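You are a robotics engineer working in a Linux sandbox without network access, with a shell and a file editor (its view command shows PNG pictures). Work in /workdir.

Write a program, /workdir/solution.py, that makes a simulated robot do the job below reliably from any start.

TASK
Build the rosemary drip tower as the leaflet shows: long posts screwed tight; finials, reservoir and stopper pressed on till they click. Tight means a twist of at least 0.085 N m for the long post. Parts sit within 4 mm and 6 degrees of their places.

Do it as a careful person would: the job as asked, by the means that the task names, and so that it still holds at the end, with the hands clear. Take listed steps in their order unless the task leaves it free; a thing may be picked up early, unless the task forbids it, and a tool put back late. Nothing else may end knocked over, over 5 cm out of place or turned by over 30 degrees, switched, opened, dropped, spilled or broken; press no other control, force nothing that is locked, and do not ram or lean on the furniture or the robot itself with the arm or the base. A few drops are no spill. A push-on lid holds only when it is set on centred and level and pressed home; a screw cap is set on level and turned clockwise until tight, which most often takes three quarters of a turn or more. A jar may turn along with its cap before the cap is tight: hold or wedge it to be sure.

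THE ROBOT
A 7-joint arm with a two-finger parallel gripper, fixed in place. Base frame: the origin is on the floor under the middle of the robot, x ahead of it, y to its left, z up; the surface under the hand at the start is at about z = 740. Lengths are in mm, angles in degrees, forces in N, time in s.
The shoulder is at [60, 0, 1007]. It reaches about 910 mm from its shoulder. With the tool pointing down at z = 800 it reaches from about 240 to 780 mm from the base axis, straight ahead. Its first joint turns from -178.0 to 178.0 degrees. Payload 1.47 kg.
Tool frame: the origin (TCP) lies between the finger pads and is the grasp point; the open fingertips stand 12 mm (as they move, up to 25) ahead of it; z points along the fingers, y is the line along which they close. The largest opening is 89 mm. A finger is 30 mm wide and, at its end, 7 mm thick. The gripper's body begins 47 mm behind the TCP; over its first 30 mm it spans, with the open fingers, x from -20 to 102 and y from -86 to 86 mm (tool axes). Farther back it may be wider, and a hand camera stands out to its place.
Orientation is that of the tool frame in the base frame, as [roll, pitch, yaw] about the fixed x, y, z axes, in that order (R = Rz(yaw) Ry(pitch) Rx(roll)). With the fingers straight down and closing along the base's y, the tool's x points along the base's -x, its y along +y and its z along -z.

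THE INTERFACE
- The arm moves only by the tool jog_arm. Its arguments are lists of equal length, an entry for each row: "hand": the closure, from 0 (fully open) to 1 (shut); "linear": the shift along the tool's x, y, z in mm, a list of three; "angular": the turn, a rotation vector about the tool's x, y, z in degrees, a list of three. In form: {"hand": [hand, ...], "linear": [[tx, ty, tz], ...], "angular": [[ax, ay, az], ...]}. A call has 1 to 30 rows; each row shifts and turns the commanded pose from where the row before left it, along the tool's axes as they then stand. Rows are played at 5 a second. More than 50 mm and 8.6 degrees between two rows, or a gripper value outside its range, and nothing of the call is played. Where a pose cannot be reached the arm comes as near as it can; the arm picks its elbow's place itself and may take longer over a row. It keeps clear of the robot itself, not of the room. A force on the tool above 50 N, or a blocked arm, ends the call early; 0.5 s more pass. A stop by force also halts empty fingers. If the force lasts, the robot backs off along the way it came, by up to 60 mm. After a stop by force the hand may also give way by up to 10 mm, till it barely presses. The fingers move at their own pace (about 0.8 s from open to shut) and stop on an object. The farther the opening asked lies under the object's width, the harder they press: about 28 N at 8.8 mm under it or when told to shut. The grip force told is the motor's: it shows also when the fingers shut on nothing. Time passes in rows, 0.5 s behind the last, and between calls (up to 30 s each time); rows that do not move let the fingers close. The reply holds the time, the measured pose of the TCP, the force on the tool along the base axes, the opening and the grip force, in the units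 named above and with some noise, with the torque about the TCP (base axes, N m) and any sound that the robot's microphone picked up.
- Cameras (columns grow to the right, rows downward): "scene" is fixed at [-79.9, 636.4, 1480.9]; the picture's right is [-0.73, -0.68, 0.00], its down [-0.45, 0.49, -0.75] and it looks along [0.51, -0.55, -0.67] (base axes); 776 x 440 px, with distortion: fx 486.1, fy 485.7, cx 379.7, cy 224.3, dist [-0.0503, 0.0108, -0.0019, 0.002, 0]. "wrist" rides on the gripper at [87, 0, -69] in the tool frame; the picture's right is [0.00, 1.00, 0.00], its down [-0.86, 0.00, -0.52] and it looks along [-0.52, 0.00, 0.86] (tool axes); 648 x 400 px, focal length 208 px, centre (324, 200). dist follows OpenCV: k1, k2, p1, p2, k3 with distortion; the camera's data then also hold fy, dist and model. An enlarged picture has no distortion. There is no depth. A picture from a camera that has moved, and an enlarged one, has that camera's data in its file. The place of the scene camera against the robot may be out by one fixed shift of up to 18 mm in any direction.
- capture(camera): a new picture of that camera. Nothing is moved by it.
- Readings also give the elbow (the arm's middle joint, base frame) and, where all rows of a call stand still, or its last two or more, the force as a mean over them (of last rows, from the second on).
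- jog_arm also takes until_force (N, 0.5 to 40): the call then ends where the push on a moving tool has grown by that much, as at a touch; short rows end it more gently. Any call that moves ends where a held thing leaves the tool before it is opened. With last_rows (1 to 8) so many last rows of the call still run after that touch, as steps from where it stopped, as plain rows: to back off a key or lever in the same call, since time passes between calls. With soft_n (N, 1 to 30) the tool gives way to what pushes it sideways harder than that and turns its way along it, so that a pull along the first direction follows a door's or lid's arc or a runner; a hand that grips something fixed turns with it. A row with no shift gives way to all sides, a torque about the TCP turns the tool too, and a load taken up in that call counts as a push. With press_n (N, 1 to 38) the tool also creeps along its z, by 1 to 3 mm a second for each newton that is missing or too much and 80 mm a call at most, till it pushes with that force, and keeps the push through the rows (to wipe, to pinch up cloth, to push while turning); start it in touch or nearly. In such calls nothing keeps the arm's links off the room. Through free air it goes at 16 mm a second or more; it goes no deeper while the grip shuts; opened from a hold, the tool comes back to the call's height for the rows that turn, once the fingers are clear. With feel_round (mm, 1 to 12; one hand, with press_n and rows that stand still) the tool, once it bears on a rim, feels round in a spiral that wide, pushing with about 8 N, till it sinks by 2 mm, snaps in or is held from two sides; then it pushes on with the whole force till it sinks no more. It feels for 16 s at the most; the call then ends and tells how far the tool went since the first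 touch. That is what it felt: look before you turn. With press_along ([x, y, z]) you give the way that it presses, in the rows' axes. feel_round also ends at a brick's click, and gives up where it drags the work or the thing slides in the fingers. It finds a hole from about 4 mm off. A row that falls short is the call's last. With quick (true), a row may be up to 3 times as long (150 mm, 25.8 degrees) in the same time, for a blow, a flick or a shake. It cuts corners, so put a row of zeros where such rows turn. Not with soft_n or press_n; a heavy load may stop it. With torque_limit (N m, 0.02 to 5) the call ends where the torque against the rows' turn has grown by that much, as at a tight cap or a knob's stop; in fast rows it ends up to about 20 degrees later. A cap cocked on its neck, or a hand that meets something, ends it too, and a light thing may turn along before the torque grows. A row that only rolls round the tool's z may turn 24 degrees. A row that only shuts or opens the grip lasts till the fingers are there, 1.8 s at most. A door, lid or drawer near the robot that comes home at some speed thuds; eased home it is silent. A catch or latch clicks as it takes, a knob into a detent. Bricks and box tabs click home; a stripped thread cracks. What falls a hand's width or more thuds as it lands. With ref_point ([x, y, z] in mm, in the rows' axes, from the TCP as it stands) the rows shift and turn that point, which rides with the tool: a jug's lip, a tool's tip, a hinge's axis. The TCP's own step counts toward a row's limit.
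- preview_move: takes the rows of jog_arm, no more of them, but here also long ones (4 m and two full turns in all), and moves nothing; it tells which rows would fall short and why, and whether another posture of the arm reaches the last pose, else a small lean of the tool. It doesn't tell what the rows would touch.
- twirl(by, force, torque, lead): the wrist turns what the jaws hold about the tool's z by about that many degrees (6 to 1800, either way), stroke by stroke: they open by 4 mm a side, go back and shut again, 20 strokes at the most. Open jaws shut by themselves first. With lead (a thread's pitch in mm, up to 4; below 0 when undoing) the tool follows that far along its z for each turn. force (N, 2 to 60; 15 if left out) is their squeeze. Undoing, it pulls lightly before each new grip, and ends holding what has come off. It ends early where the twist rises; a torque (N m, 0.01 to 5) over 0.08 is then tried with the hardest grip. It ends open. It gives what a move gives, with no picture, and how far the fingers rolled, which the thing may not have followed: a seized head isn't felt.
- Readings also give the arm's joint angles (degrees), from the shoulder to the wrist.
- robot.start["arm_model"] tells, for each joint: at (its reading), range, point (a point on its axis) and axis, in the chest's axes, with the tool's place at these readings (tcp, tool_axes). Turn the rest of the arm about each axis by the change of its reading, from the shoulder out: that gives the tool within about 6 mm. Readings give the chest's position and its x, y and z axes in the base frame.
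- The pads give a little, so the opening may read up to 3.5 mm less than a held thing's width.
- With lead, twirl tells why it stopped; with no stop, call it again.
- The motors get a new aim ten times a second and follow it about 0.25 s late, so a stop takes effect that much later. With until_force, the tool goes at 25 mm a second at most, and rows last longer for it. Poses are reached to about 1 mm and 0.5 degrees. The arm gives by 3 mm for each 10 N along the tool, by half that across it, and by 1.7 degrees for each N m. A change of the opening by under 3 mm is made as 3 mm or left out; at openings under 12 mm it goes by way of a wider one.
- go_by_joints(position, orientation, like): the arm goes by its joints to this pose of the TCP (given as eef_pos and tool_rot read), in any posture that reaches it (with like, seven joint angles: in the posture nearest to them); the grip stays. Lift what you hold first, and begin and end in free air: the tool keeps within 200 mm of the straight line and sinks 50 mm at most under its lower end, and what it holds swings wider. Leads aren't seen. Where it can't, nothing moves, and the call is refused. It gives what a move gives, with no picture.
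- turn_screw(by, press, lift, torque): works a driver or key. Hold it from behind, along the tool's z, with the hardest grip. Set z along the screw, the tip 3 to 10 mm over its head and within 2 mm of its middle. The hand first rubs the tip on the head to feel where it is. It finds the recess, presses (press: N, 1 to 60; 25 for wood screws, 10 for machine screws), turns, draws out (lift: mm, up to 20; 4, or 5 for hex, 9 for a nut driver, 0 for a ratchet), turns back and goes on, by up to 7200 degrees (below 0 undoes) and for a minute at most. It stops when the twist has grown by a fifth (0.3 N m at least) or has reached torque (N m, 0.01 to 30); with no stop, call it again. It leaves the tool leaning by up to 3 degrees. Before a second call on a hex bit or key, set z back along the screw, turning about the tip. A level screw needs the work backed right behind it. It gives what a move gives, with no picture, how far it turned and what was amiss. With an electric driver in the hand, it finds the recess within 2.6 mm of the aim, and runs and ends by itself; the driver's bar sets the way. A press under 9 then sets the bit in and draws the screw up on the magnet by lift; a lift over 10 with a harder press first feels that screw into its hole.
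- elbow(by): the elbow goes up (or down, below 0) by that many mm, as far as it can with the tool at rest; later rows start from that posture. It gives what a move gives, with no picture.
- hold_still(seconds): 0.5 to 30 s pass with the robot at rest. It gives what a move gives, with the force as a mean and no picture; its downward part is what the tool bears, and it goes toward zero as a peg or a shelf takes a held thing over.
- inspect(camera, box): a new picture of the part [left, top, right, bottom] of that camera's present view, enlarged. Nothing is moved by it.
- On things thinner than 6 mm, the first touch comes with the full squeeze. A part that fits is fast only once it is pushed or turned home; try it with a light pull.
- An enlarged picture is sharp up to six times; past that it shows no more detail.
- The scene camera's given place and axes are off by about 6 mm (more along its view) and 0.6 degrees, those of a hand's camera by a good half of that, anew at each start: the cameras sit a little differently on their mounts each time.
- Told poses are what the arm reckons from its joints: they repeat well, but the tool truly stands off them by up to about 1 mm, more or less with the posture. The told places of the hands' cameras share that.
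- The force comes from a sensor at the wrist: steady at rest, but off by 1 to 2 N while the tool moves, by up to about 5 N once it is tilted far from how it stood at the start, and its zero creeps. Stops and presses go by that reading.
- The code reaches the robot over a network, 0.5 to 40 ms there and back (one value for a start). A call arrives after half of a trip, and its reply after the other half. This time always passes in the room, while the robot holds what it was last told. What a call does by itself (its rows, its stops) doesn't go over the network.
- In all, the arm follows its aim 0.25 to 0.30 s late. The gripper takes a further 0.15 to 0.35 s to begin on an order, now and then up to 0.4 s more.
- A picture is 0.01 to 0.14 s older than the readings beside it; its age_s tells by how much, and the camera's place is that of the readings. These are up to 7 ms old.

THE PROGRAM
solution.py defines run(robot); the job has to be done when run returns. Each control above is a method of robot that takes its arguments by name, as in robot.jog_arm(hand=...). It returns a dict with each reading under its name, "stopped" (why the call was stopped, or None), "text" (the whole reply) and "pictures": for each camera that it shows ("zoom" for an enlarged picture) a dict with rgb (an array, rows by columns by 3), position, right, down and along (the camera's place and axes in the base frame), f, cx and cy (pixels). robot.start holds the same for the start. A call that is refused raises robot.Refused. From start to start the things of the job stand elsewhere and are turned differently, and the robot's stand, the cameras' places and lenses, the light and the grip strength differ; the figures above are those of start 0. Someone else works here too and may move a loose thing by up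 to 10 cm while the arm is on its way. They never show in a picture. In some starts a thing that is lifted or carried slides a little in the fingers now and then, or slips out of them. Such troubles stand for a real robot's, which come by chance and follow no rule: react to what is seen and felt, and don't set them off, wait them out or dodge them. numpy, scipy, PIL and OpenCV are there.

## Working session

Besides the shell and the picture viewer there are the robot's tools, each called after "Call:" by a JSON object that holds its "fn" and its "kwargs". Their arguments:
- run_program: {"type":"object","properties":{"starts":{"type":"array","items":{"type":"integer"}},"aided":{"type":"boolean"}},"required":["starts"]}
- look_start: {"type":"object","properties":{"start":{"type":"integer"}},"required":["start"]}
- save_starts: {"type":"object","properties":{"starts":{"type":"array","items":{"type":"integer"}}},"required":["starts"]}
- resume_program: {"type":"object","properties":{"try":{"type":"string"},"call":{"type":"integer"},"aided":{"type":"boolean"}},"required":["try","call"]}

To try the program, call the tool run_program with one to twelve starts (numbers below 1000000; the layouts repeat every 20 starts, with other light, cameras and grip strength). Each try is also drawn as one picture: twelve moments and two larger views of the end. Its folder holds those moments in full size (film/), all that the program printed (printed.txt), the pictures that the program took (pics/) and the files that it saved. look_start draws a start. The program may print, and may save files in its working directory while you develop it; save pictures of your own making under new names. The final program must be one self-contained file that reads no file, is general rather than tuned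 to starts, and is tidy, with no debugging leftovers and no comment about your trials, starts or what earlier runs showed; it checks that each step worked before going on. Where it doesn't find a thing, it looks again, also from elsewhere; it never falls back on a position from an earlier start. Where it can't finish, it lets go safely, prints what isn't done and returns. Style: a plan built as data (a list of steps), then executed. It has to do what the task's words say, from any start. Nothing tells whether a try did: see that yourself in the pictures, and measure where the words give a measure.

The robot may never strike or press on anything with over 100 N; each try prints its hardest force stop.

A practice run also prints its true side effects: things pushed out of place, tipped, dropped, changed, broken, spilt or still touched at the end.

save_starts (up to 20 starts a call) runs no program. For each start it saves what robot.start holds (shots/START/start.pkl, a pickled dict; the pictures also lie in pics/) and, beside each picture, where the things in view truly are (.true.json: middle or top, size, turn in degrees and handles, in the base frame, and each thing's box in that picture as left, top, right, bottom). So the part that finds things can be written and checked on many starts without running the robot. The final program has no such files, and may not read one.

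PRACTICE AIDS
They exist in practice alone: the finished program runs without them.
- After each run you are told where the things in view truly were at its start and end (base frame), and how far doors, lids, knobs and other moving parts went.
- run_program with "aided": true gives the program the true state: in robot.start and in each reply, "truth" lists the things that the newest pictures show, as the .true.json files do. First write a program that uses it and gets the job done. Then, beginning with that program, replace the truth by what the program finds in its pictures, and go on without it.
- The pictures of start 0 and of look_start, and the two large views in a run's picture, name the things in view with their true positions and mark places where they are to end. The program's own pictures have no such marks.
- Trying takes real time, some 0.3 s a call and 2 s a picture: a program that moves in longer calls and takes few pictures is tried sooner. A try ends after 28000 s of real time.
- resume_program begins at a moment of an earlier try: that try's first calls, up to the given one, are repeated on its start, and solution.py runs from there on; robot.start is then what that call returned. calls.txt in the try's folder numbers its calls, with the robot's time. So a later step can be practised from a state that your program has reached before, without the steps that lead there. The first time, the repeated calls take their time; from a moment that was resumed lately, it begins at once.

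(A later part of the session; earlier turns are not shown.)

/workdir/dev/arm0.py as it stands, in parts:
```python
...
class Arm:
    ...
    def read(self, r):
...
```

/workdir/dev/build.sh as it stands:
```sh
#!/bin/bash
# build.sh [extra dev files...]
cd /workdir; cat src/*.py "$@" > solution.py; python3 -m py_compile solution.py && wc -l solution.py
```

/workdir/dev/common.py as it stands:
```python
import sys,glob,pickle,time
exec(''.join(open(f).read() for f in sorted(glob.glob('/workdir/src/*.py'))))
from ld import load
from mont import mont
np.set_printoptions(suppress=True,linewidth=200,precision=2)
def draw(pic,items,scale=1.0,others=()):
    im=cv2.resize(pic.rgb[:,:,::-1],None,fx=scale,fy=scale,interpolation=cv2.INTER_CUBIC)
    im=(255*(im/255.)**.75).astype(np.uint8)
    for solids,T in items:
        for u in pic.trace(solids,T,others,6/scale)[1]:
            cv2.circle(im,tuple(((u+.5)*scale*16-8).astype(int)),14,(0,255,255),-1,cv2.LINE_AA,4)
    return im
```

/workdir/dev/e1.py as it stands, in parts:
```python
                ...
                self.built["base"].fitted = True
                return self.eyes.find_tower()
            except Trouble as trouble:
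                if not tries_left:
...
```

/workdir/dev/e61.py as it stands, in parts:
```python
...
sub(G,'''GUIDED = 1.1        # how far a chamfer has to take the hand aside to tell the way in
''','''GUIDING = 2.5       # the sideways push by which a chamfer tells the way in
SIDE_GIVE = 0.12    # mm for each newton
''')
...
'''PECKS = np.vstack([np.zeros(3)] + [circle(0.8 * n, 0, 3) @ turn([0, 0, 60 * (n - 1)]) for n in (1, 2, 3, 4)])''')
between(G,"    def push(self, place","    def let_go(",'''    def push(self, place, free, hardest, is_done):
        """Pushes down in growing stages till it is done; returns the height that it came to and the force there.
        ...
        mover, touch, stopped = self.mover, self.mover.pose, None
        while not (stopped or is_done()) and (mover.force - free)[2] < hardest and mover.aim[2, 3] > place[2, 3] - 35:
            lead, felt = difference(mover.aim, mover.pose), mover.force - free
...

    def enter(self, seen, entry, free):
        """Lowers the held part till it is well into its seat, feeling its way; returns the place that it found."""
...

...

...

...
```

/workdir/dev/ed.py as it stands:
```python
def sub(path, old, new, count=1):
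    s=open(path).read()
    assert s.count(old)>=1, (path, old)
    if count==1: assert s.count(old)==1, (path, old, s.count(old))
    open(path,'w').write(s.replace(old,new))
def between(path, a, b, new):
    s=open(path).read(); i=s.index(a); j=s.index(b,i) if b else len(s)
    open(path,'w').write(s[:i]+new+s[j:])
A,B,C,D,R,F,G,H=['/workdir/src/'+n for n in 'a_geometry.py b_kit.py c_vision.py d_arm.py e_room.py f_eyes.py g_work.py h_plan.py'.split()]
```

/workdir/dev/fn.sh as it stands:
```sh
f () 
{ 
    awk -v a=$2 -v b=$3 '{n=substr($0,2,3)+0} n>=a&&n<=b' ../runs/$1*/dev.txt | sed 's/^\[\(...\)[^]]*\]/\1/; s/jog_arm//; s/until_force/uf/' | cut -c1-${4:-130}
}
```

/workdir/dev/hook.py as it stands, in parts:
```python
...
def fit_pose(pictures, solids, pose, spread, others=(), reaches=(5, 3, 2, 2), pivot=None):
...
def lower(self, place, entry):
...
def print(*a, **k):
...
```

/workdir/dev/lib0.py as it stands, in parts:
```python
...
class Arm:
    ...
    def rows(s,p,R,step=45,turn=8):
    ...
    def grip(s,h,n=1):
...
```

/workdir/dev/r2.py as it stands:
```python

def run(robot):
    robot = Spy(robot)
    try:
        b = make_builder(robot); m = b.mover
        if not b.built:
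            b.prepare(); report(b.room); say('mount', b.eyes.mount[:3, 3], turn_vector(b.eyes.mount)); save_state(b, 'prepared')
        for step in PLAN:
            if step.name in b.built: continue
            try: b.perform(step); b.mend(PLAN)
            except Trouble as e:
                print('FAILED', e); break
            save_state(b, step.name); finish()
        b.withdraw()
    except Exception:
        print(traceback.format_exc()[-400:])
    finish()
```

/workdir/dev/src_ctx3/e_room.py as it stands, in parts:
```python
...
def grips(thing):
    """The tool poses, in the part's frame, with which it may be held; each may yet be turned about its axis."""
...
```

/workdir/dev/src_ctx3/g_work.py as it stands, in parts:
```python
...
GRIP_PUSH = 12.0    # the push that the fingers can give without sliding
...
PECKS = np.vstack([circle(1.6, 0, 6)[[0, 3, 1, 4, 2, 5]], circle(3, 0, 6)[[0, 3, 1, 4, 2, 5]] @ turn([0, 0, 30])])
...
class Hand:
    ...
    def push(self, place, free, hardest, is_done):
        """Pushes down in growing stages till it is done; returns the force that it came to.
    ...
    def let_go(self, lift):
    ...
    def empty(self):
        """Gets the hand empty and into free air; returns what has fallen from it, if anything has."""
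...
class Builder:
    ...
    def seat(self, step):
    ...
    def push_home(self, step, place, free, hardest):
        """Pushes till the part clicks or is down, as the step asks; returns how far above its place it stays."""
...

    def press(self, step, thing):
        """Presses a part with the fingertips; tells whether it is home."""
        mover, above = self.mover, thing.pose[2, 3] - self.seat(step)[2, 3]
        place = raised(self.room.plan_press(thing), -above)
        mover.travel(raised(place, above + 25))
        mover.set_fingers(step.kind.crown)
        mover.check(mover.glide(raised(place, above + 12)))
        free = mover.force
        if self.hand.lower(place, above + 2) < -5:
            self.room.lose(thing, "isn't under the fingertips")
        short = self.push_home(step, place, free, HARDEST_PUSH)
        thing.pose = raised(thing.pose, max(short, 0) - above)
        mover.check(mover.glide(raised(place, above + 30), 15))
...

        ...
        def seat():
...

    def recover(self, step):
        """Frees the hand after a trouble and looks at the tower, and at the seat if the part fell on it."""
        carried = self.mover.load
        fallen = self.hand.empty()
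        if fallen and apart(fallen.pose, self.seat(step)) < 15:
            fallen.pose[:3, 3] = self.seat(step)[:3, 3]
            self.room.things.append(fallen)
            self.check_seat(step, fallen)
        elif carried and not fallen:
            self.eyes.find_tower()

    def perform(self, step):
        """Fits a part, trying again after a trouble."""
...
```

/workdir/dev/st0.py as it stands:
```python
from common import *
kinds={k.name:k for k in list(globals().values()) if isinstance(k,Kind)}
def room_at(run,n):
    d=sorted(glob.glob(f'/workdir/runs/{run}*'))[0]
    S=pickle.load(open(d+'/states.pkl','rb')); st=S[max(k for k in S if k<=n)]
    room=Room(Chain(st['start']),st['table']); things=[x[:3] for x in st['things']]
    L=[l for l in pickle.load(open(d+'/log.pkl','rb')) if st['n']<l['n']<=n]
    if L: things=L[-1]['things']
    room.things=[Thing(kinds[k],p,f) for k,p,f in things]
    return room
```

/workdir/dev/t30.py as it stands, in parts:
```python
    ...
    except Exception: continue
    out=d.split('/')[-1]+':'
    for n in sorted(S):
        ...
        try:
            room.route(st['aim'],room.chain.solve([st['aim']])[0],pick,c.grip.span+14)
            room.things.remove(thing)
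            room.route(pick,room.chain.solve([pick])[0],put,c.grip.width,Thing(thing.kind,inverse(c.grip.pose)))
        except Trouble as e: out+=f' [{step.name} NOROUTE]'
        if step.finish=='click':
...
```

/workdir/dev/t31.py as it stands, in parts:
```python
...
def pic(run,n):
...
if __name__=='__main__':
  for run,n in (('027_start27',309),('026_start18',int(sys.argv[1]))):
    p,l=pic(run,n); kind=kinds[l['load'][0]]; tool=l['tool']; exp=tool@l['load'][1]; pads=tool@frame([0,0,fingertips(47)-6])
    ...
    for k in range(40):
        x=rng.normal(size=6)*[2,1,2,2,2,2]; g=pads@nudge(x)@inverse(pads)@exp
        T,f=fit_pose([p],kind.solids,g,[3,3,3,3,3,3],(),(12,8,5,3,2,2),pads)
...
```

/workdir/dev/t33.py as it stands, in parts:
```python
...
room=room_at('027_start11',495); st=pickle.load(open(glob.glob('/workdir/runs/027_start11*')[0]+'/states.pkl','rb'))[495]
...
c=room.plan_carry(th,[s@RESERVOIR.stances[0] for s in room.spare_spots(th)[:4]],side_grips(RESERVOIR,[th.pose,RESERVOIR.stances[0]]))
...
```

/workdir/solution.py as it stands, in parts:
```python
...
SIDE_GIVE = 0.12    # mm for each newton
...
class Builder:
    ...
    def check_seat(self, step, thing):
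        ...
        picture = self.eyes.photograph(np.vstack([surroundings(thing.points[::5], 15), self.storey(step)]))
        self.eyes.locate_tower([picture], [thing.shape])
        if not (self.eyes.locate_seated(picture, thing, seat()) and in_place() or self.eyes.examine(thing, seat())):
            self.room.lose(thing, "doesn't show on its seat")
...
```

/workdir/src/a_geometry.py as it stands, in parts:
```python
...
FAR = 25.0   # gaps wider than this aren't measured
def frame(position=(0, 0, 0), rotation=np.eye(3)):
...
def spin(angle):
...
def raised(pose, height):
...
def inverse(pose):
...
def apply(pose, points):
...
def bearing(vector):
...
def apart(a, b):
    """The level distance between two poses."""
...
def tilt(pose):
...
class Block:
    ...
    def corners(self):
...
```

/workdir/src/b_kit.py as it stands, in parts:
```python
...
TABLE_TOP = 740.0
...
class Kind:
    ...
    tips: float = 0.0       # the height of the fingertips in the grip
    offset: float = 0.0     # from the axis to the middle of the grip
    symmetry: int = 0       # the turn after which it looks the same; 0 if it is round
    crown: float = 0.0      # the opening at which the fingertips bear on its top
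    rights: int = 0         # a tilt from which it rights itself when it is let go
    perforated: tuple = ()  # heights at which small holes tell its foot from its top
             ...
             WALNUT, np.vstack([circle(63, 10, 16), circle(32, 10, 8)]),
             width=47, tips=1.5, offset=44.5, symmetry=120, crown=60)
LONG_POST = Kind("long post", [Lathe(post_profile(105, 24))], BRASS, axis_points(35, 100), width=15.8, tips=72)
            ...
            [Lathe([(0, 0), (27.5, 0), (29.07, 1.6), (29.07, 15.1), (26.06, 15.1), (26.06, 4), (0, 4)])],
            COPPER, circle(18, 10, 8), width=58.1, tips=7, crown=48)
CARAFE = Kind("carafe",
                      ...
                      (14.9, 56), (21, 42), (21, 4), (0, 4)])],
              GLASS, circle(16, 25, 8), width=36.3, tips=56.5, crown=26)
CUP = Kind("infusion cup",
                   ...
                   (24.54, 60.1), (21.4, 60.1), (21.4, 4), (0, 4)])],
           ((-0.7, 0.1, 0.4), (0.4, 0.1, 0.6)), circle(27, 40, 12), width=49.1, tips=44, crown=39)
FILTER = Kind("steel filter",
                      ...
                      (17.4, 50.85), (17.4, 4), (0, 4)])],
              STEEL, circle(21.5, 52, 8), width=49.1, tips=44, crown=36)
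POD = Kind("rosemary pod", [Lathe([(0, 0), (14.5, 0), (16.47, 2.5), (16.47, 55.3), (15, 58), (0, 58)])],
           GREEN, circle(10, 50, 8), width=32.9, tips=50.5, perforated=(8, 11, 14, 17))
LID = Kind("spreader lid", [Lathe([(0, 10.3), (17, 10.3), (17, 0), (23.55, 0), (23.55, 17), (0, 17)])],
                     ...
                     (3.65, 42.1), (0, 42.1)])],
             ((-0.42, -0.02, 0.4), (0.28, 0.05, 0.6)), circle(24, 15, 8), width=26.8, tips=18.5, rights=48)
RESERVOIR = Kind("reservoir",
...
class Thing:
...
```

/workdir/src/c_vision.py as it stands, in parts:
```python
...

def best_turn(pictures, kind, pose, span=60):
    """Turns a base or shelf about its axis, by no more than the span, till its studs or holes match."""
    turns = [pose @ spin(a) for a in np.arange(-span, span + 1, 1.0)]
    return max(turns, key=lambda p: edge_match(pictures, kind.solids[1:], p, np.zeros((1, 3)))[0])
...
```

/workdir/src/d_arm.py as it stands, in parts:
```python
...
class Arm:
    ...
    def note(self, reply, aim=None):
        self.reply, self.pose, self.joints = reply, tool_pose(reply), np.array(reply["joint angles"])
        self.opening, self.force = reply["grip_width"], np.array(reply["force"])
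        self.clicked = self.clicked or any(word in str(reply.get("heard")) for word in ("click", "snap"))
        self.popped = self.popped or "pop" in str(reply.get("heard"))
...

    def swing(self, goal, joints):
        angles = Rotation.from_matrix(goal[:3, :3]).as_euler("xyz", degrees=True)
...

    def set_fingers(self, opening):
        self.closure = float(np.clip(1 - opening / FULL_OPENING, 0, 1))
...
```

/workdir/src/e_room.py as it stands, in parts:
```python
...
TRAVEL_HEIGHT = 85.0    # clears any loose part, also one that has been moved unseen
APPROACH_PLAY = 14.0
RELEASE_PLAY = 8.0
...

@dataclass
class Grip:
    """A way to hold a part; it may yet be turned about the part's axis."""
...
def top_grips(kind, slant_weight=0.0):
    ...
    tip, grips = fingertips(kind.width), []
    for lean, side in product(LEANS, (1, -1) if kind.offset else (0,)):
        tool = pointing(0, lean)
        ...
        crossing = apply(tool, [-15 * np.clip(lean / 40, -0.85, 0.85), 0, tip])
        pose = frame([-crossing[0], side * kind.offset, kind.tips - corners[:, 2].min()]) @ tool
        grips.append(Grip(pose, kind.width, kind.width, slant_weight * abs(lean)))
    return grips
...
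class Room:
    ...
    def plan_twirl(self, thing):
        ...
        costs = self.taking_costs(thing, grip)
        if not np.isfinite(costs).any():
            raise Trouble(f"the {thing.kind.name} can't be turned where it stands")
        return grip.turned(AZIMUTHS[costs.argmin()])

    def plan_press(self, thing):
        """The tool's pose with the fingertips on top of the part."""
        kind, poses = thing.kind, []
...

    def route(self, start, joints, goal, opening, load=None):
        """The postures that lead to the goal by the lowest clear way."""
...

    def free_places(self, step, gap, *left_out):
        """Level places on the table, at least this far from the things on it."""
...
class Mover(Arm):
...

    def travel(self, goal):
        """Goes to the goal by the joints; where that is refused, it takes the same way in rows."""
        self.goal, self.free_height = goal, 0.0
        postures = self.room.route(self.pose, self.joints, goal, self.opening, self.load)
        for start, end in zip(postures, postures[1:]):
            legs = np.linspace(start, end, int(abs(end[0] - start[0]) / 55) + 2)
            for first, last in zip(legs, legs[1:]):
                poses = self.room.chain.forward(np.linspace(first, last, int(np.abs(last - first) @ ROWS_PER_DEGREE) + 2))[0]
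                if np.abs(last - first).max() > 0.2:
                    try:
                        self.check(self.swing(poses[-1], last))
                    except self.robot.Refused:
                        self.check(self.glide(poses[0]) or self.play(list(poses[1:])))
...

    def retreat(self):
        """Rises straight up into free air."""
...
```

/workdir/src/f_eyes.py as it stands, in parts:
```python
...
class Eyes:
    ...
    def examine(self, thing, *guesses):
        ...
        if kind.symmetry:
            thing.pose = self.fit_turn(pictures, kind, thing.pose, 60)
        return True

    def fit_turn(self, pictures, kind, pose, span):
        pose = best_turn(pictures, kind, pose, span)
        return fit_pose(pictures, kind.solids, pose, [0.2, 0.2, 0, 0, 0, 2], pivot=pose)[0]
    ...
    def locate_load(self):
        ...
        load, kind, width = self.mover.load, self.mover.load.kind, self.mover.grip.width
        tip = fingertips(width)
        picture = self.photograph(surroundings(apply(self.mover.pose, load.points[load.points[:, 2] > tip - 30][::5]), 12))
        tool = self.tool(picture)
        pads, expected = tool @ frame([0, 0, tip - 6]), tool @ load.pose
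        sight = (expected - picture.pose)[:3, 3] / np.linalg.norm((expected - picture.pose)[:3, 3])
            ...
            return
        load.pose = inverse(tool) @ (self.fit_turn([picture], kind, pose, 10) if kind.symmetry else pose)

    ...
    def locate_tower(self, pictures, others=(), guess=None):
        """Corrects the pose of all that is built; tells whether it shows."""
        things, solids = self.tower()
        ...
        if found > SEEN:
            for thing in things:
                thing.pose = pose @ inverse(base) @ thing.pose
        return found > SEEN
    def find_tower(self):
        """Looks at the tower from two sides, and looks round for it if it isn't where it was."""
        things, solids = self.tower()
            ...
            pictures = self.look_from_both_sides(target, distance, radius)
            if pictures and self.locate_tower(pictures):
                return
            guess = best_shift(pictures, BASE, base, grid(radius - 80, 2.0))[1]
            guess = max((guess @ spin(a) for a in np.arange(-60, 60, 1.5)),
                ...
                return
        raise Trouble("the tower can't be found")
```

```bash
cd /workdir/dev; cat > e63.py <<'E'
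from ed import *
# --- routes
between(R,"    def route(self","    def free_places(",'''    def ascent(self, pose, height):
        """Poses that lead to this height: straight up as far as the arm goes with ease, then drawn in or out."""
        if pose[2, 3] >= height:
            return []
        column = [raised(pose, h) for h in np.linspace(0, height - pose[2, 3], 9)]
        strain = self.chain.strain(self.chain.solve(column))
        easy = int(np.cumprod(strain < strain[0] + 2.5).sum())
        return column[1:easy][-1:] + [self.aloft(pose, height)] * (easy < len(column))

    def route(self, start, joints, goal, opening, load=None):
        """The legs of the lowest clear way: the postures along each, and whether it has to be felt out."""
        points, blocks = self.obstacles(), PALM + fingers(opening)
        outline = np.vstack([block.corners for block in blocks] + ([load.points] if load else []))
        floor = TABLE_TOP + TRAVEL_HEIGHT + max(pose[2, 3] - apply(pose, outline)[:, 2].min() for pose in (start, goal))
        lowest, best = min(start[2, 3], goal[2, 3]), (2.0, None)
        direct = [0] * int(lowest > floor or apart(start, goal) < 25)
        for height in direct + list(np.arange(max(lowest + 30, floor), 1350, 40)):
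            way = self.ascent(start, height) + self.ascent(goal, height)[::-1] + [goal]
            postures = np.vstack([joints, self.chain.solve(way)])
            if np.isnan(postures).any():
                continue
            legs = [np.linspace(a, b, int(np.abs(b - a) @ ROWS_PER_DEGREE * 1.5) + 2)
                    for a, b in zip(postures, postures[1:])]
            gaps = [self.gaps(leg, blocks, points, load) for leg in legs]
            if gaps[-1][-1] < LEAST_GAP / 2:
                break
            sinking = [end[2, 3] < min(floor, before[2, 3]) - 5 for before, end in zip([start] + way, way)]
            felt = [gap.min() < TRAVEL_GAP or sinks for gap, sinks in zip(gaps, sinking)]
            best = max(best, (narrowest(np.concatenate(gaps)), list(zip(legs, felt))), key=lambda item: item[0])
            if best[0] >= TRAVEL_GAP:
                break
        if best[1] is None:
            raise Trouble("there is no clear way for the arm")
        return best[1]

''')
sub(R,'''@dataclass
class Carry:''','''def narrowest(gaps):
    """The least gap on a way, leaving out those that only widen from its start or narrow toward its end."""
    widest = np.minimum(np.maximum.accumulate(gaps), np.maximum.accumulate(gaps[::-1])[::-1])
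    return min(gaps.max(), gaps[gaps < widest - 1].min(initial=FAR))


@dataclass
class Carry:''')
between(R,"    def travel(self","    def retreat(",'''    def travel(self, goal):
        """Goes to the goal by the joints; where there is little room, or that is refused, it feels its way in rows."""
        self.goal, self.free_height = goal, 0.0
        for postures, felt in self.room.route(self.pose, self.joints, goal, self.opening, self.load):
            for part in np.array_split(np.arange(len(postures) - 1), int(np.ptp(postures[:, 0]) / 55) + 1):
                some = postures[part[0]:part[-1] + 2]
                poses = list(self.room.chain.forward(some)[0])
                if np.ptp(some, axis=0).max() > 0.2:
                    self.check(self.play(poses, until_force=BUMP) if felt else self.swing(poses, some[-1]))
        self.free_height = goal[2, 3]

''')
between(D,"    def swing(self","    def set_fingers(",'''    def swing(self, poses, joints):
        """Goes by the joints to the last of the poses; where that is refused, it passes through them."""
        goal = poses[-1]
        angles = Rotation.from_matrix(goal[:3, :3]).as_euler("xyz", degrees=True)
        try:
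            return self.note(self.robot.go_by_joints(position=goal[:3, 3].tolist(), orientation=angles.tolist(),
                                                     like=joints.tolist()), goal)
        except self.robot.Refused:
            return self.play(poses)

''')
sub(R,'''"""Goes to the goal by the joints; where there is little room, or that is refused, it feels its way in rows."""''','''"""Goes to the goal by the joints; where there is little room, it feels its way in rows."""''')
sub(R,'''APPROACH_PLAY = 14.0''','''BUMP = 10.0             # the push at which a way counts as blocked
APPROACH_PLAY = 14.0''')
# --- wrench and guidance
sub(D,'''        self.opening, self.force = reply["grip_width"], np.array(reply["force"])
''','''        self.opening, self.wrench = reply["grip_width"], np.r_[reply["force"], 1000 * np.array(reply["torque"])]
''')
sub(G,"mover.force","mover.wrench",0)
sub(G,'''GUIDING = 2.5       # the sideways push by which a chamfer tells the way in
''','')
between(G,"    def enter(self","    def let_go(",'''    def way_in(self, felt):
        """The level step toward its seat that the push on the held part calls for, or None.

        A chamfer pushes it that way, and the torque shows on which side it bears on the rim of a hole.
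        """
        load = self.mover.load
        if np.hypot(*felt[:2]) > max(2.5, 0.3 * felt[2]):
            return (0.5 / np.hypot(*felt[:2]) + SIDE_GIVE) * felt[:2]
        if load.kind.plug and felt[2] > 3.5:
            moment = felt[3:] - np.cross(self.mover.pose[:3, :3] @ load.pose[:3, 3], felt[:3])
            bearing_side = np.array([-moment[1], moment[0]]) / felt[2]
            if np.linalg.norm(bearing_side) > max(0.6 * load.kind.plug, 75 / felt[2]):
                return -0.8 * bearing_side / np.linalg.norm(bearing_side)
        return None

    def enter(self, seen, entry, free):
        """Lowers the held part till it is well into its seat, feeling its way; returns the place that it found."""
        mover, place, centre, peck = self.mover, seen, np.zeros(3), 0
        engaged = seen[2, 3] + entry - min(7, entry / 2)
        for _ in PECKS[1:]:
            self.lower(place, entry)
            if mover.pose[2, 3] < engaged:
                return place
            deepest, felt = self.push(place, free, GRIP_PUSH, lambda: (
                mover.pose[2, 3] < engaged or self.way_in(mover.wrench - free) is not None))
            if deepest < engaged:
                continue
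            way, peck = self.way_in(felt), peck + 1
            if way is not None and apart(place, seen) < 5:
                centre, peck = (place - seen)[:3, 3] + [*way, 0], 0
            place, clear = frame(centre + PECKS[peck]) @ seen, raised(mover.aim, 6)
            mover.check(mover.play([raised(mover.aim, 3), clear, raised(place, clear[2, 3] - place[2, 3])]))
        raise Trouble(f"the {mover.load.kind.name} doesn't go in")

''')
sub(B,'''    rights: int = 0 ''','''    plug: float = 0.0       # the radius of its foot, if that is wide and goes into a hole
    rights: int = 0 ''')
sub(B,"tips=7, crown=48)","tips=7, crown=48, plug=29)")
sub(B,"tips=56.5, crown=26)","tips=56.5, crown=26, plug=25)")
sub(B,"tips=44, crown=39)","tips=44, crown=39, plug=24)")
sub(B,"tips=44, crown=36)","tips=44, crown=36, plug=21)")
sub(B,"tips=50.5, perforated","tips=50.5, plug=17, perforated")
sub(B,"tips=18.5, rights=48)","tips=18.5, plug=24, rights=48)")
# --- pressing, checking, recovering
between(G,"    def press(self","        short = self.push_home(step, place, free, HARDEST",'''    def press(self, step, thing):
        """Presses a part with the fingertips; tells whether it is home, as far as that can be felt."""
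        mover, above, top = self.mover, thing.pose[2, 3] - self.seat(step)[2, 3], self.room.plan_press(thing)
        if top is None:
            return step.finish == "rest"
        place = raised(top, -above)
        mover.set_fingers(step.kind.crown)
        mover.travel(raised(top, 25))
        free = mover.wrench
        if not -5 < self.hand.lower(place, above + 2) < above + 6:
            self.room.lose(thing, "isn't under the fingertips")
''')
sub(R,'''        """The tool's pose with the fingertips on top of the part."""''','''        """The tool's pose with the fingertips on top of the part, or None."""''')
sub(R,'''        if not np.isfinite(costs).any():
            raise Trouble(f"the top of the {kind.name} is out of reach")
        return poses[np.argmin(costs + [0.1 * (180 - tilt(pose)) for pose in poses])]''','''        costs += [0.1 * (180 - tilt(pose)) for pose in poses]
        return poses[costs.argmin()] if np.isfinite(costs).any() else None''')
sub(G,'''        self.eyes.locate_tower([picture], [thing.shape])
''','''        if not self.eyes.locate_tower([picture], [thing.shape]):
            self.eyes.find_tower()
''')
between(G,"    def recover(self","    def perform(",'''    def recover(self, step):
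        """Frees the hand after a trouble and looks at the tower, and at the seat if the part fell on it."""
        fallen = self.hand.empty()
        self.eyes.find_tower()
        if fallen and apart(fallen.pose, self.seat(step)) < 30:
            fallen.pose = self.seat(step)
            if self.eyes.examine(fallen, raised(fallen.pose, step.entry / 2)):
                self.room.things.append(fallen)

''')
sub(G,'''                return self.eyes.find_tower()
''','''                if not self.eyes.find_tower():
                    raise Trouble("the tower base can't be found")
                return
''')
sub(F,'''        """Looks at the tower from two sides, and looks round for it if it isn't where it was."""''','''        """Looks at the tower from two sides, and round for it if it isn't where it was; tells whether it shows."""''')
sub(F,'''            if pictures and self.locate_tower(pictures):
                return
''','''            if pictures and self.locate_tower(pictures):
                return True
''')
sub(F,'''                return
        raise Trouble("the tower can't be found")''','''                return True
        return False''')
sub(F,'''        """Corrects the pose of all that is built; tells whether it shows."""''','''        """Corrects the pose of all that is built or rests on it; tells whether it shows."""''')
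sub(F,'''            for thing in things:
                thing.pose = pose @ inverse(base) @ thing.pose''','''            for thing in [t for t in self.room.things if apart(t.pose, base) < BASE.radius]:
                thing.pose = pose @ inverse(base) @ thing.pose''')
# --- the shelf in the hand
sub(F,'''        tip = fingertips(width)
''','''        tip = fingertips(width)
        if kind.offset:     # the outer finger lies against its rim
            load.pose[1, 3] = np.sign(load.pose[1, 3]) * (kind.radius - self.mover.opening / 2)
''')
sub(F,"self.fit_turn([picture], kind, pose, 10) if kind.symmetry else pose","self.fit_turn([picture], kind, pose) if kind.symmetry else pose")
sub(F,"self.fit_turn(pictures, kind, thing.pose, 60)","self.fit_turn(pictures, kind, thing.pose)")
sub(F,'''    def fit_turn(self, pictures, kind, pose, span):
        pose = best_turn(pictures, kind, pose, span)''','''    def fit_turn(self, pictures, kind, pose):
        pose = best_turn(pictures, kind, pose)''')
sub(C,'''def best_turn(pictures, kind, pose, span=60):
    """Turns a base or shelf about its axis, by no more than the span, till its studs or holes match."""
    turns = [pose @ spin(a) for a in np.arange(-span, span + 1, 1.0)]''','''def best_turn(pictures, kind, pose):
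    """Turns a base or shelf about its axis till its studs or holes match."""
    turns = [pose @ spin(a) for a in np.arange(-60, 60, 1.0)]''')
E
python3 e63.py; cat > t34.py <<'E'
# offline: shelf in hand, with the present locate_load
from t31 import *
class M: pass
for d in sorted(sum([glob.glob(f'/workdir/runs/{r}') for r in sys.argv[1:]],[])):
    run=d.split('/')[-1]; out=run+':'
    for l in pickle.load(open(d+'/log.pkl','rb')):
        if l['load'] and l['load'][0]=='ring shelf' and any(f[0]=='fit' for f in l.get('found',[])):
            p,l=pic(run,l['n']); e=Eyes.__new__(Eyes); m=e.mover=M(); m.load=Thing(SHELF,l['load'][1].copy()); m.grip=M(); m.grip.width=47; m.opening=l['w']; m.pose=l['tool']
            e.photograph=lambda pts:p; e.tool=lambda p:l['tool']; e.locate_load()
            f=fit_pose([p],SHELF.solids,l['tool']@m.load.pose,[.1]*6)[1]; D=inverse(l['load'][1])@m.load.pose
            out+=f" {l['n']}:w{l['w']:.0f} {max(x[1] for x in l['found'] if x[0]=='fit'):.2f}>{f:.2f} y{m.load.pose[1,3]-l['load'][1][1,3]:+.1f} t{bearing(D[:,0]):+.0f};"
    print(out,flush=True)
E
python3 t34.py '027_start[12]?' 027_start1 026_start18
```

```text
026_start18: 149:w47 0.87>0.88 y+0.9 t+1; 393:w43 0.46>0.92 y+3.1 t-1; 470:w42 0.44>0.93 y+3.0 t+0; 473:w42 0.43>0.90 y+2.8 t+0; 495:w46 0.88>0.87 y+0.1 t+0;
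027_start1: 171:w47 0.87>0.87 y-0.4 t-0; 369:w44 0.44>0.86 y+1.8 t+1;
027_start11: 200:w47 0.85>0.86 y+0.6 t+0; 358:w47 0.82>0.83 y+0.4 t+0;
027_start12: 194:w46 0.85>0.89 y-0.0 t+3; 197:w46 0.85>0.90 y-0.0 t+3; 503:w46 0.88>0.89 y+0.2 t-1;
027_start16:
027_start18: 163:w47 0.87>0.89 y+0.4 t+1; 338:w46 0.87>0.87 y+0.5 t+0;
027_start22: 142:w47 0.87>0.87 y+0.1 t-1; 322:w47 0.85>0.84 y+0.1 t-0;
027_start23: 149:w46 0.86>0.88 y+0.4 t-0; 324:w46 0.85>0.91 y+0.7 t+4; 327:w46 0.86>0.90 y+0.8 t+4;
027_start24: 146:w47 0.87>0.86 y-0.0 t-0; 395:w46 0.84>0.88 y-0.0 t+1;
027_start25: 149:w47 0.86>0.86 y+0.2 t+0; 363:w47 0.90>0.88 y+0.3 t-0;
027_start26: 174:w47 0.90>0.90 y-0.4 t+1; 349:w46 0.85>0.85 y-0.7 t+0;
027_start27: 158:w47 0.87>0.87 y+0.8 t-0; 309:w43 0.44>0.96 y+3.1 t-2; 405:w42 0.41>0.37 y+2.8 t-2; 408:w42 0.38>0.37 y+2.9 t-2; 430:w46 0.85>0.90 y+0.2 t+26; 433:w46 0.85>0.90 y+0.2 t+26; 538:w46 0.85>0.90 y-0.1 t+22; 541:w46 0.86>0.90 y-0.1 t+31; 563:w46 0.83>0.86 y+0.1 t-8; 566:w46 0.83>0.87 y+0.1 t-8;
027_start28: 174:w46 0.84>0.84 y+1.0 t-0; 379:w43 0.90>0.95 y-1.7 t+0;
```

```bash
cd /workdir/dev; sed -i "s/for run,n in (('027_start27',309),('026_start18',int(sys.argv\[1\]))):/for run,n in [(sys.argv[1],int(a)) for a in sys.argv[2:]]:/; s/\[2,1,2,2,2,2\]/[3,2,3,5,5,5]/" t31.py; python3 t31.py 027_start27 405 408; source fn.sh; python3 brief.py 027_start28 | grep "upper shelf:" | cut -c1-400;  f 027_start28 349 356 120 | sed 's/  */ /g'
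```

```text
027_start27 0.89 [-0.17  3.96  2.5 ] [ 1.84 11.02  4.04]
027_start27 0.46 [ 1.7   2.39 -0.6 ] [-3.15 -4.2   1.37]
027_start27 0.43 [-1.35  2.36  2.72] [-7.61 -1.51 -2.52]
[-10.15  44.02  27.97] 42.0
027_start27 0.90 [-0.57  3.82  2.63] [ 1.82 10.98  3.55]
027_start27 0.90 [-0.16  3.93  2.61] [ 1.77 10.95  4.07]
027_start27 0.90 [-0.15  3.93  2.56] [ 1.81 10.98  4.07]
[-10.15  44.02  27.97] 42.0
416 upper shelf: c9.0/35 P.93 !354 upper shelf: the ring shelf isn't between the fingers! !364 SEARCH ring shelf [891. 166. 747.] 3! !368 EXAMINE True 0.93 ring shelf [892. 164. 745.] tilt 0 dir 0 ->  [892. 164. 745.] tilt 0 dir 0 TRUE off 0.9 tilt 0! c10.1/35 P.88 H.88 fit_turn.89 T.71 s20.9 s20.9 s20.9 s1.0 T.78 locate_seated.90 locate_seated.90
349 go_by_joints 0 [862.0, 201.4, 807.3] F [-0.9, 1.2, 2.9] w 60.8 [ 11 69 3 48 22 32 -40]
350 fit fit_loose found 0.93 shift [0. 0.45 1.81] turn [0. 0. 0.02]
351 1 [861.6, 200.7, 790.2] F [-1.0, 0.5, 1.3] w 60.8 
352 4 {'uf': 8} [862.4, 200.6, 770.5] F [-1.3, 0.2, 1.5] w 60.8 
353 1 [862.3, 200.6, 771.3] F [-0.8, 0.2, 3.5] w 42.4 
354 1 [862.2, 200.4, 770.6] F [-0.9, 0.5, 1.3] w 55.6 
354 TROUBLE upper shelf: the ring shelf isn't between the fingers
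355 2 [862.4, 200.4, 770.9] F [-0.8, 0.5, 1.4] w 55.6 
356 3 {'uf': 25} [862.5, 200.5, 803.2] F [-1.0, 0.5, 1.8] w 55.6 
```

```bash
cd /workdir/dev; cat > e64.py <<'E'
from ed import *
sub(R,'''        pose = frame([-crossing[0], side * kind.offset, kind.tips - corners[:, 2].min()]) @ tool
        grips.append(Grip(pose, kind.width, kind.width, slant_weight * abs(lean)))''','''        width = kind.width - abs(side) * min(abs(lean) / 4, 4)     # a leaning finger dips only a corner into a ring
        pose = frame([-crossing[0], side * (kind.radius - width / 2), kind.tips - corners[:, 2].min()]) @ tool
        grips.append(Grip(pose, width, kind.width, slant_weight * abs(lean)))''')
sub(R,"(1, -1) if kind.offset else (0,)","(1, -1) if kind.ring else (0,)")
sub(F,"if kind.offset: ","if kind.ring:   ")
sub(B,"    offset: float = 0.0     # from the axis to the middle of the grip\n","    ring: bool = False      # whether it is taken with one finger in its hole\n")
sub(B,"offset=44.5","ring=True")
s=open('t30.py').read()
s=s.replace('''            room.route(st['aim'],room.chain.solve([st['aim']])[0],pick,c.grip.span+14)
''','''            r1=room.route(st['aim'],room.chain.solve([st['aim']])[0],pick,c.grip.span+14)
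''').replace('''            room.route(pick,room.chain.solve([pick])[0],put,c.grip.width,Thing(thing.kind,inverse(c.grip.pose)))
''','''            r2=room.route(pick,room.chain.solve([pick])[0],put,c.grip.width,Thing(thing.kind,inverse(c.grip.pose)))
            LEGS.append(len(r1)+len(r2))
            for tag,r in (('>',r1),('<',r2)):
                for leg,felt in r:
                    P=room.chain.forward(leg)[0]; L=np.linalg.norm(np.diff(P[:,:3,3],axis=0),axis=1).sum()
                    if felt: FELT.append(L)
                    if felt and L>150: out+=f' [{step.name} {tag} felt {L:.0f}]'
''').replace("    out=d.split","    LEGS,FELT=[],[]\n    out=d.split").replace("print(out,flush","print(out,'legs %.1f felt %d %.0f mm'%(np.mean(LEGS),len(FELT),sum(FELT)),flush")
open('t30.py','w').write(s)
E
python3 e64.py; cat >> t33.py <<'E'
j=room.chain.solve([st['aim']])[0]
for leg,felt in room.route(st['aim'],j,goal,70): print(room.chain.forward(leg)[0][-1][:3,3],felt,room.gaps(leg,blocks,pts).min())
E
python3 t33.py | tail -4; (timeout 560 python3 t30.py '027_start1' '027_start1[128]' '027_start2[23]' > /tmp/o1.txt 2>&1 &) ; timeout 560 python3 t30.py '026_start1[69]' '027_start2[4-8]' > /tmp/o2.txt 2>&1; sleep 10; cat /tmp/o1.txt /tmp/o2.txt
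```

```text
1290 [ 479.96  459.15 1290.  ] [[nan nan nan nan nan nan nan]]  25.0
[ 439.46  414.88 1036.47] False 25.0
[479.96 459.15 917.72] True 9.152006007098995
[479.96 459.15 846.47] True 8.125130584982934
027_start1: [upper shelf staged NONE] [finial 1 > felt 204] [finial 2 > felt 158] [reservoir staged 17] [stopper > felt 193] legs 4.2 felt 8 893 mm
027_start11: [long post 3 c11] [drip dish staged 3] [finial 1 > felt 200] [finial 1 < felt 203] [reservoir staged 17] legs 3.7 felt 9 833 mm
027_start12: [long post 2 c10] [long post 3 c18] [finial 1 > felt 165] [finial 1 > felt 158] [finial 1 < felt 161] [finial 1 < felt 205] [reservoir staged 11] legs 3.8 felt 12 1243 mm
027_start18: [finial 1 > felt 158] [drip valve > felt 151] [reservoir staged 16] legs 3.6 felt 9 669 mm
027_start22: [finial 1 > felt 158] [finial 2 > felt 158] [finial 3 c9] [reservoir staged 13] [stopper > felt 151] legs 3.7 felt 9 872 mm
027_start23: [finial 1 > felt 202] [drip valve > felt 151] [reservoir staged 12] [stopper > felt 151] legs 3.7 felt 9 835 mm
026_start16: [long post 1 c13] [long post 2 c13] [long post 3 c15] [upper shelf staged NONE] legs 3.7 felt 3 129 mm
026_start19: [long post 2 c13] [long post 3 c19] [carafe staged 8] [finial 1 > felt 190] [finial 1 > felt 159] [finial 1 < felt 161] [finial 2 > felt 158] [reservoir staged 12] [stopper > felt 193] legs 3.7 felt 11 1263 mm
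027_start24: [finial 1 > felt 199] [reservoir staged 20] [stopper > felt 235] legs 3.7 felt 10 866 mm
027_start25: [finial 1 > felt 158] [reservoir staged 21] [stopper > felt 152] legs 3.7 felt 10 662 mm
027_start26: [long post 3 c11] [finial 1 > felt 159] [finial 2 > felt 158] [finial 3 > felt 158] [drip valve > felt 204] [drip valve > felt 151] [drip valve < felt 198] [reservoir staged 17] [stopper > felt 151] legs 3.9 felt 11 1476 mm
027_start27: [finial 1 > felt 158] [reservoir staged 11] legs 4.1 felt 9 709 mm
027_start28: [drip dish staged 14] [upper shelf staged NONE] [finial 1 > felt 163] [finial 1 < felt 161] [finial 2 > felt 199] [reservoir staged NONE] [stopper > felt 192] legs 3.8 felt 8 991 mm
```

```bash
cd /workdir/dev; python3 - <<'E'
from ed import *
between(R,"def top_grips(","def side_grips(",'''def top_grips(kind, slant_weight=0.0):
    """The grips from above on a standing part."""
    grips = []
    for lean, side in product(LEANS, (1, -1) if kind.ring else (0,)):
        width = kind.width - abs(side) * min(abs(lean) / 4, 4)     # a leaning finger dips only a corner into a ring
        tool, tip = pointing(0, lean), fingertips(width)
        corners = apply(tool, [[-15, 0, tip], [15, 0, tip]])
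        crossing = apply(tool, [-15 * np.clip(lean / 40, -0.85, 0.85), 0, tip])
        pose = frame([-crossing[0], side * (kind.radius - width / 2), kind.tips - corners[:, 2].min()]) @ tool
        grips.append(Grip(pose, width, kind.width, slant_weight * abs(lean)))
    return grips


''')
E
sed -i 's/if felt and L>150/if felt and L>260/' t30.py; python3 brief.py 027_start28 | grep "reservoir:" | cut -c1-300; (timeout 560 python3 t30.py '027_start1' '026_start16' > /tmp/o1.txt 2>&1 &) ; timeout 560 python3 t30.py '027_start28' > /tmp/o2.txt 2>&1; sleep 20; cat /tmp/o1.txt /tmp/o2.txt
```

```text
614 reservoir: noplan c0.5/90 P.86 H.90 H.94 s20.2 c14.1/45 P.90 H.78 H.88 s20.1 c0.7/5 P.79 H.77 T.80 s1.4 T.76 locate_seated.91 locate_seated.91 s1.8 snap21 T.75 locate_seated.91
026_start16: [long post 1 c13] [long post 2 c13] [long post 3 c15] [upper shelf c14] legs 3.9 felt 4 177 mm
027_start1: [reservoir staged 17] legs 4.3 felt 9 940 mm
027_start28: [drip dish staged 14] [upper shelf c9] [reservoir staged NONE] legs 3.8 felt 9 1039 mm
```

```bash
cd /workdir; dev/build.sh dev/hook.py dev/r2.py
```

```text
2125 solution.py
```

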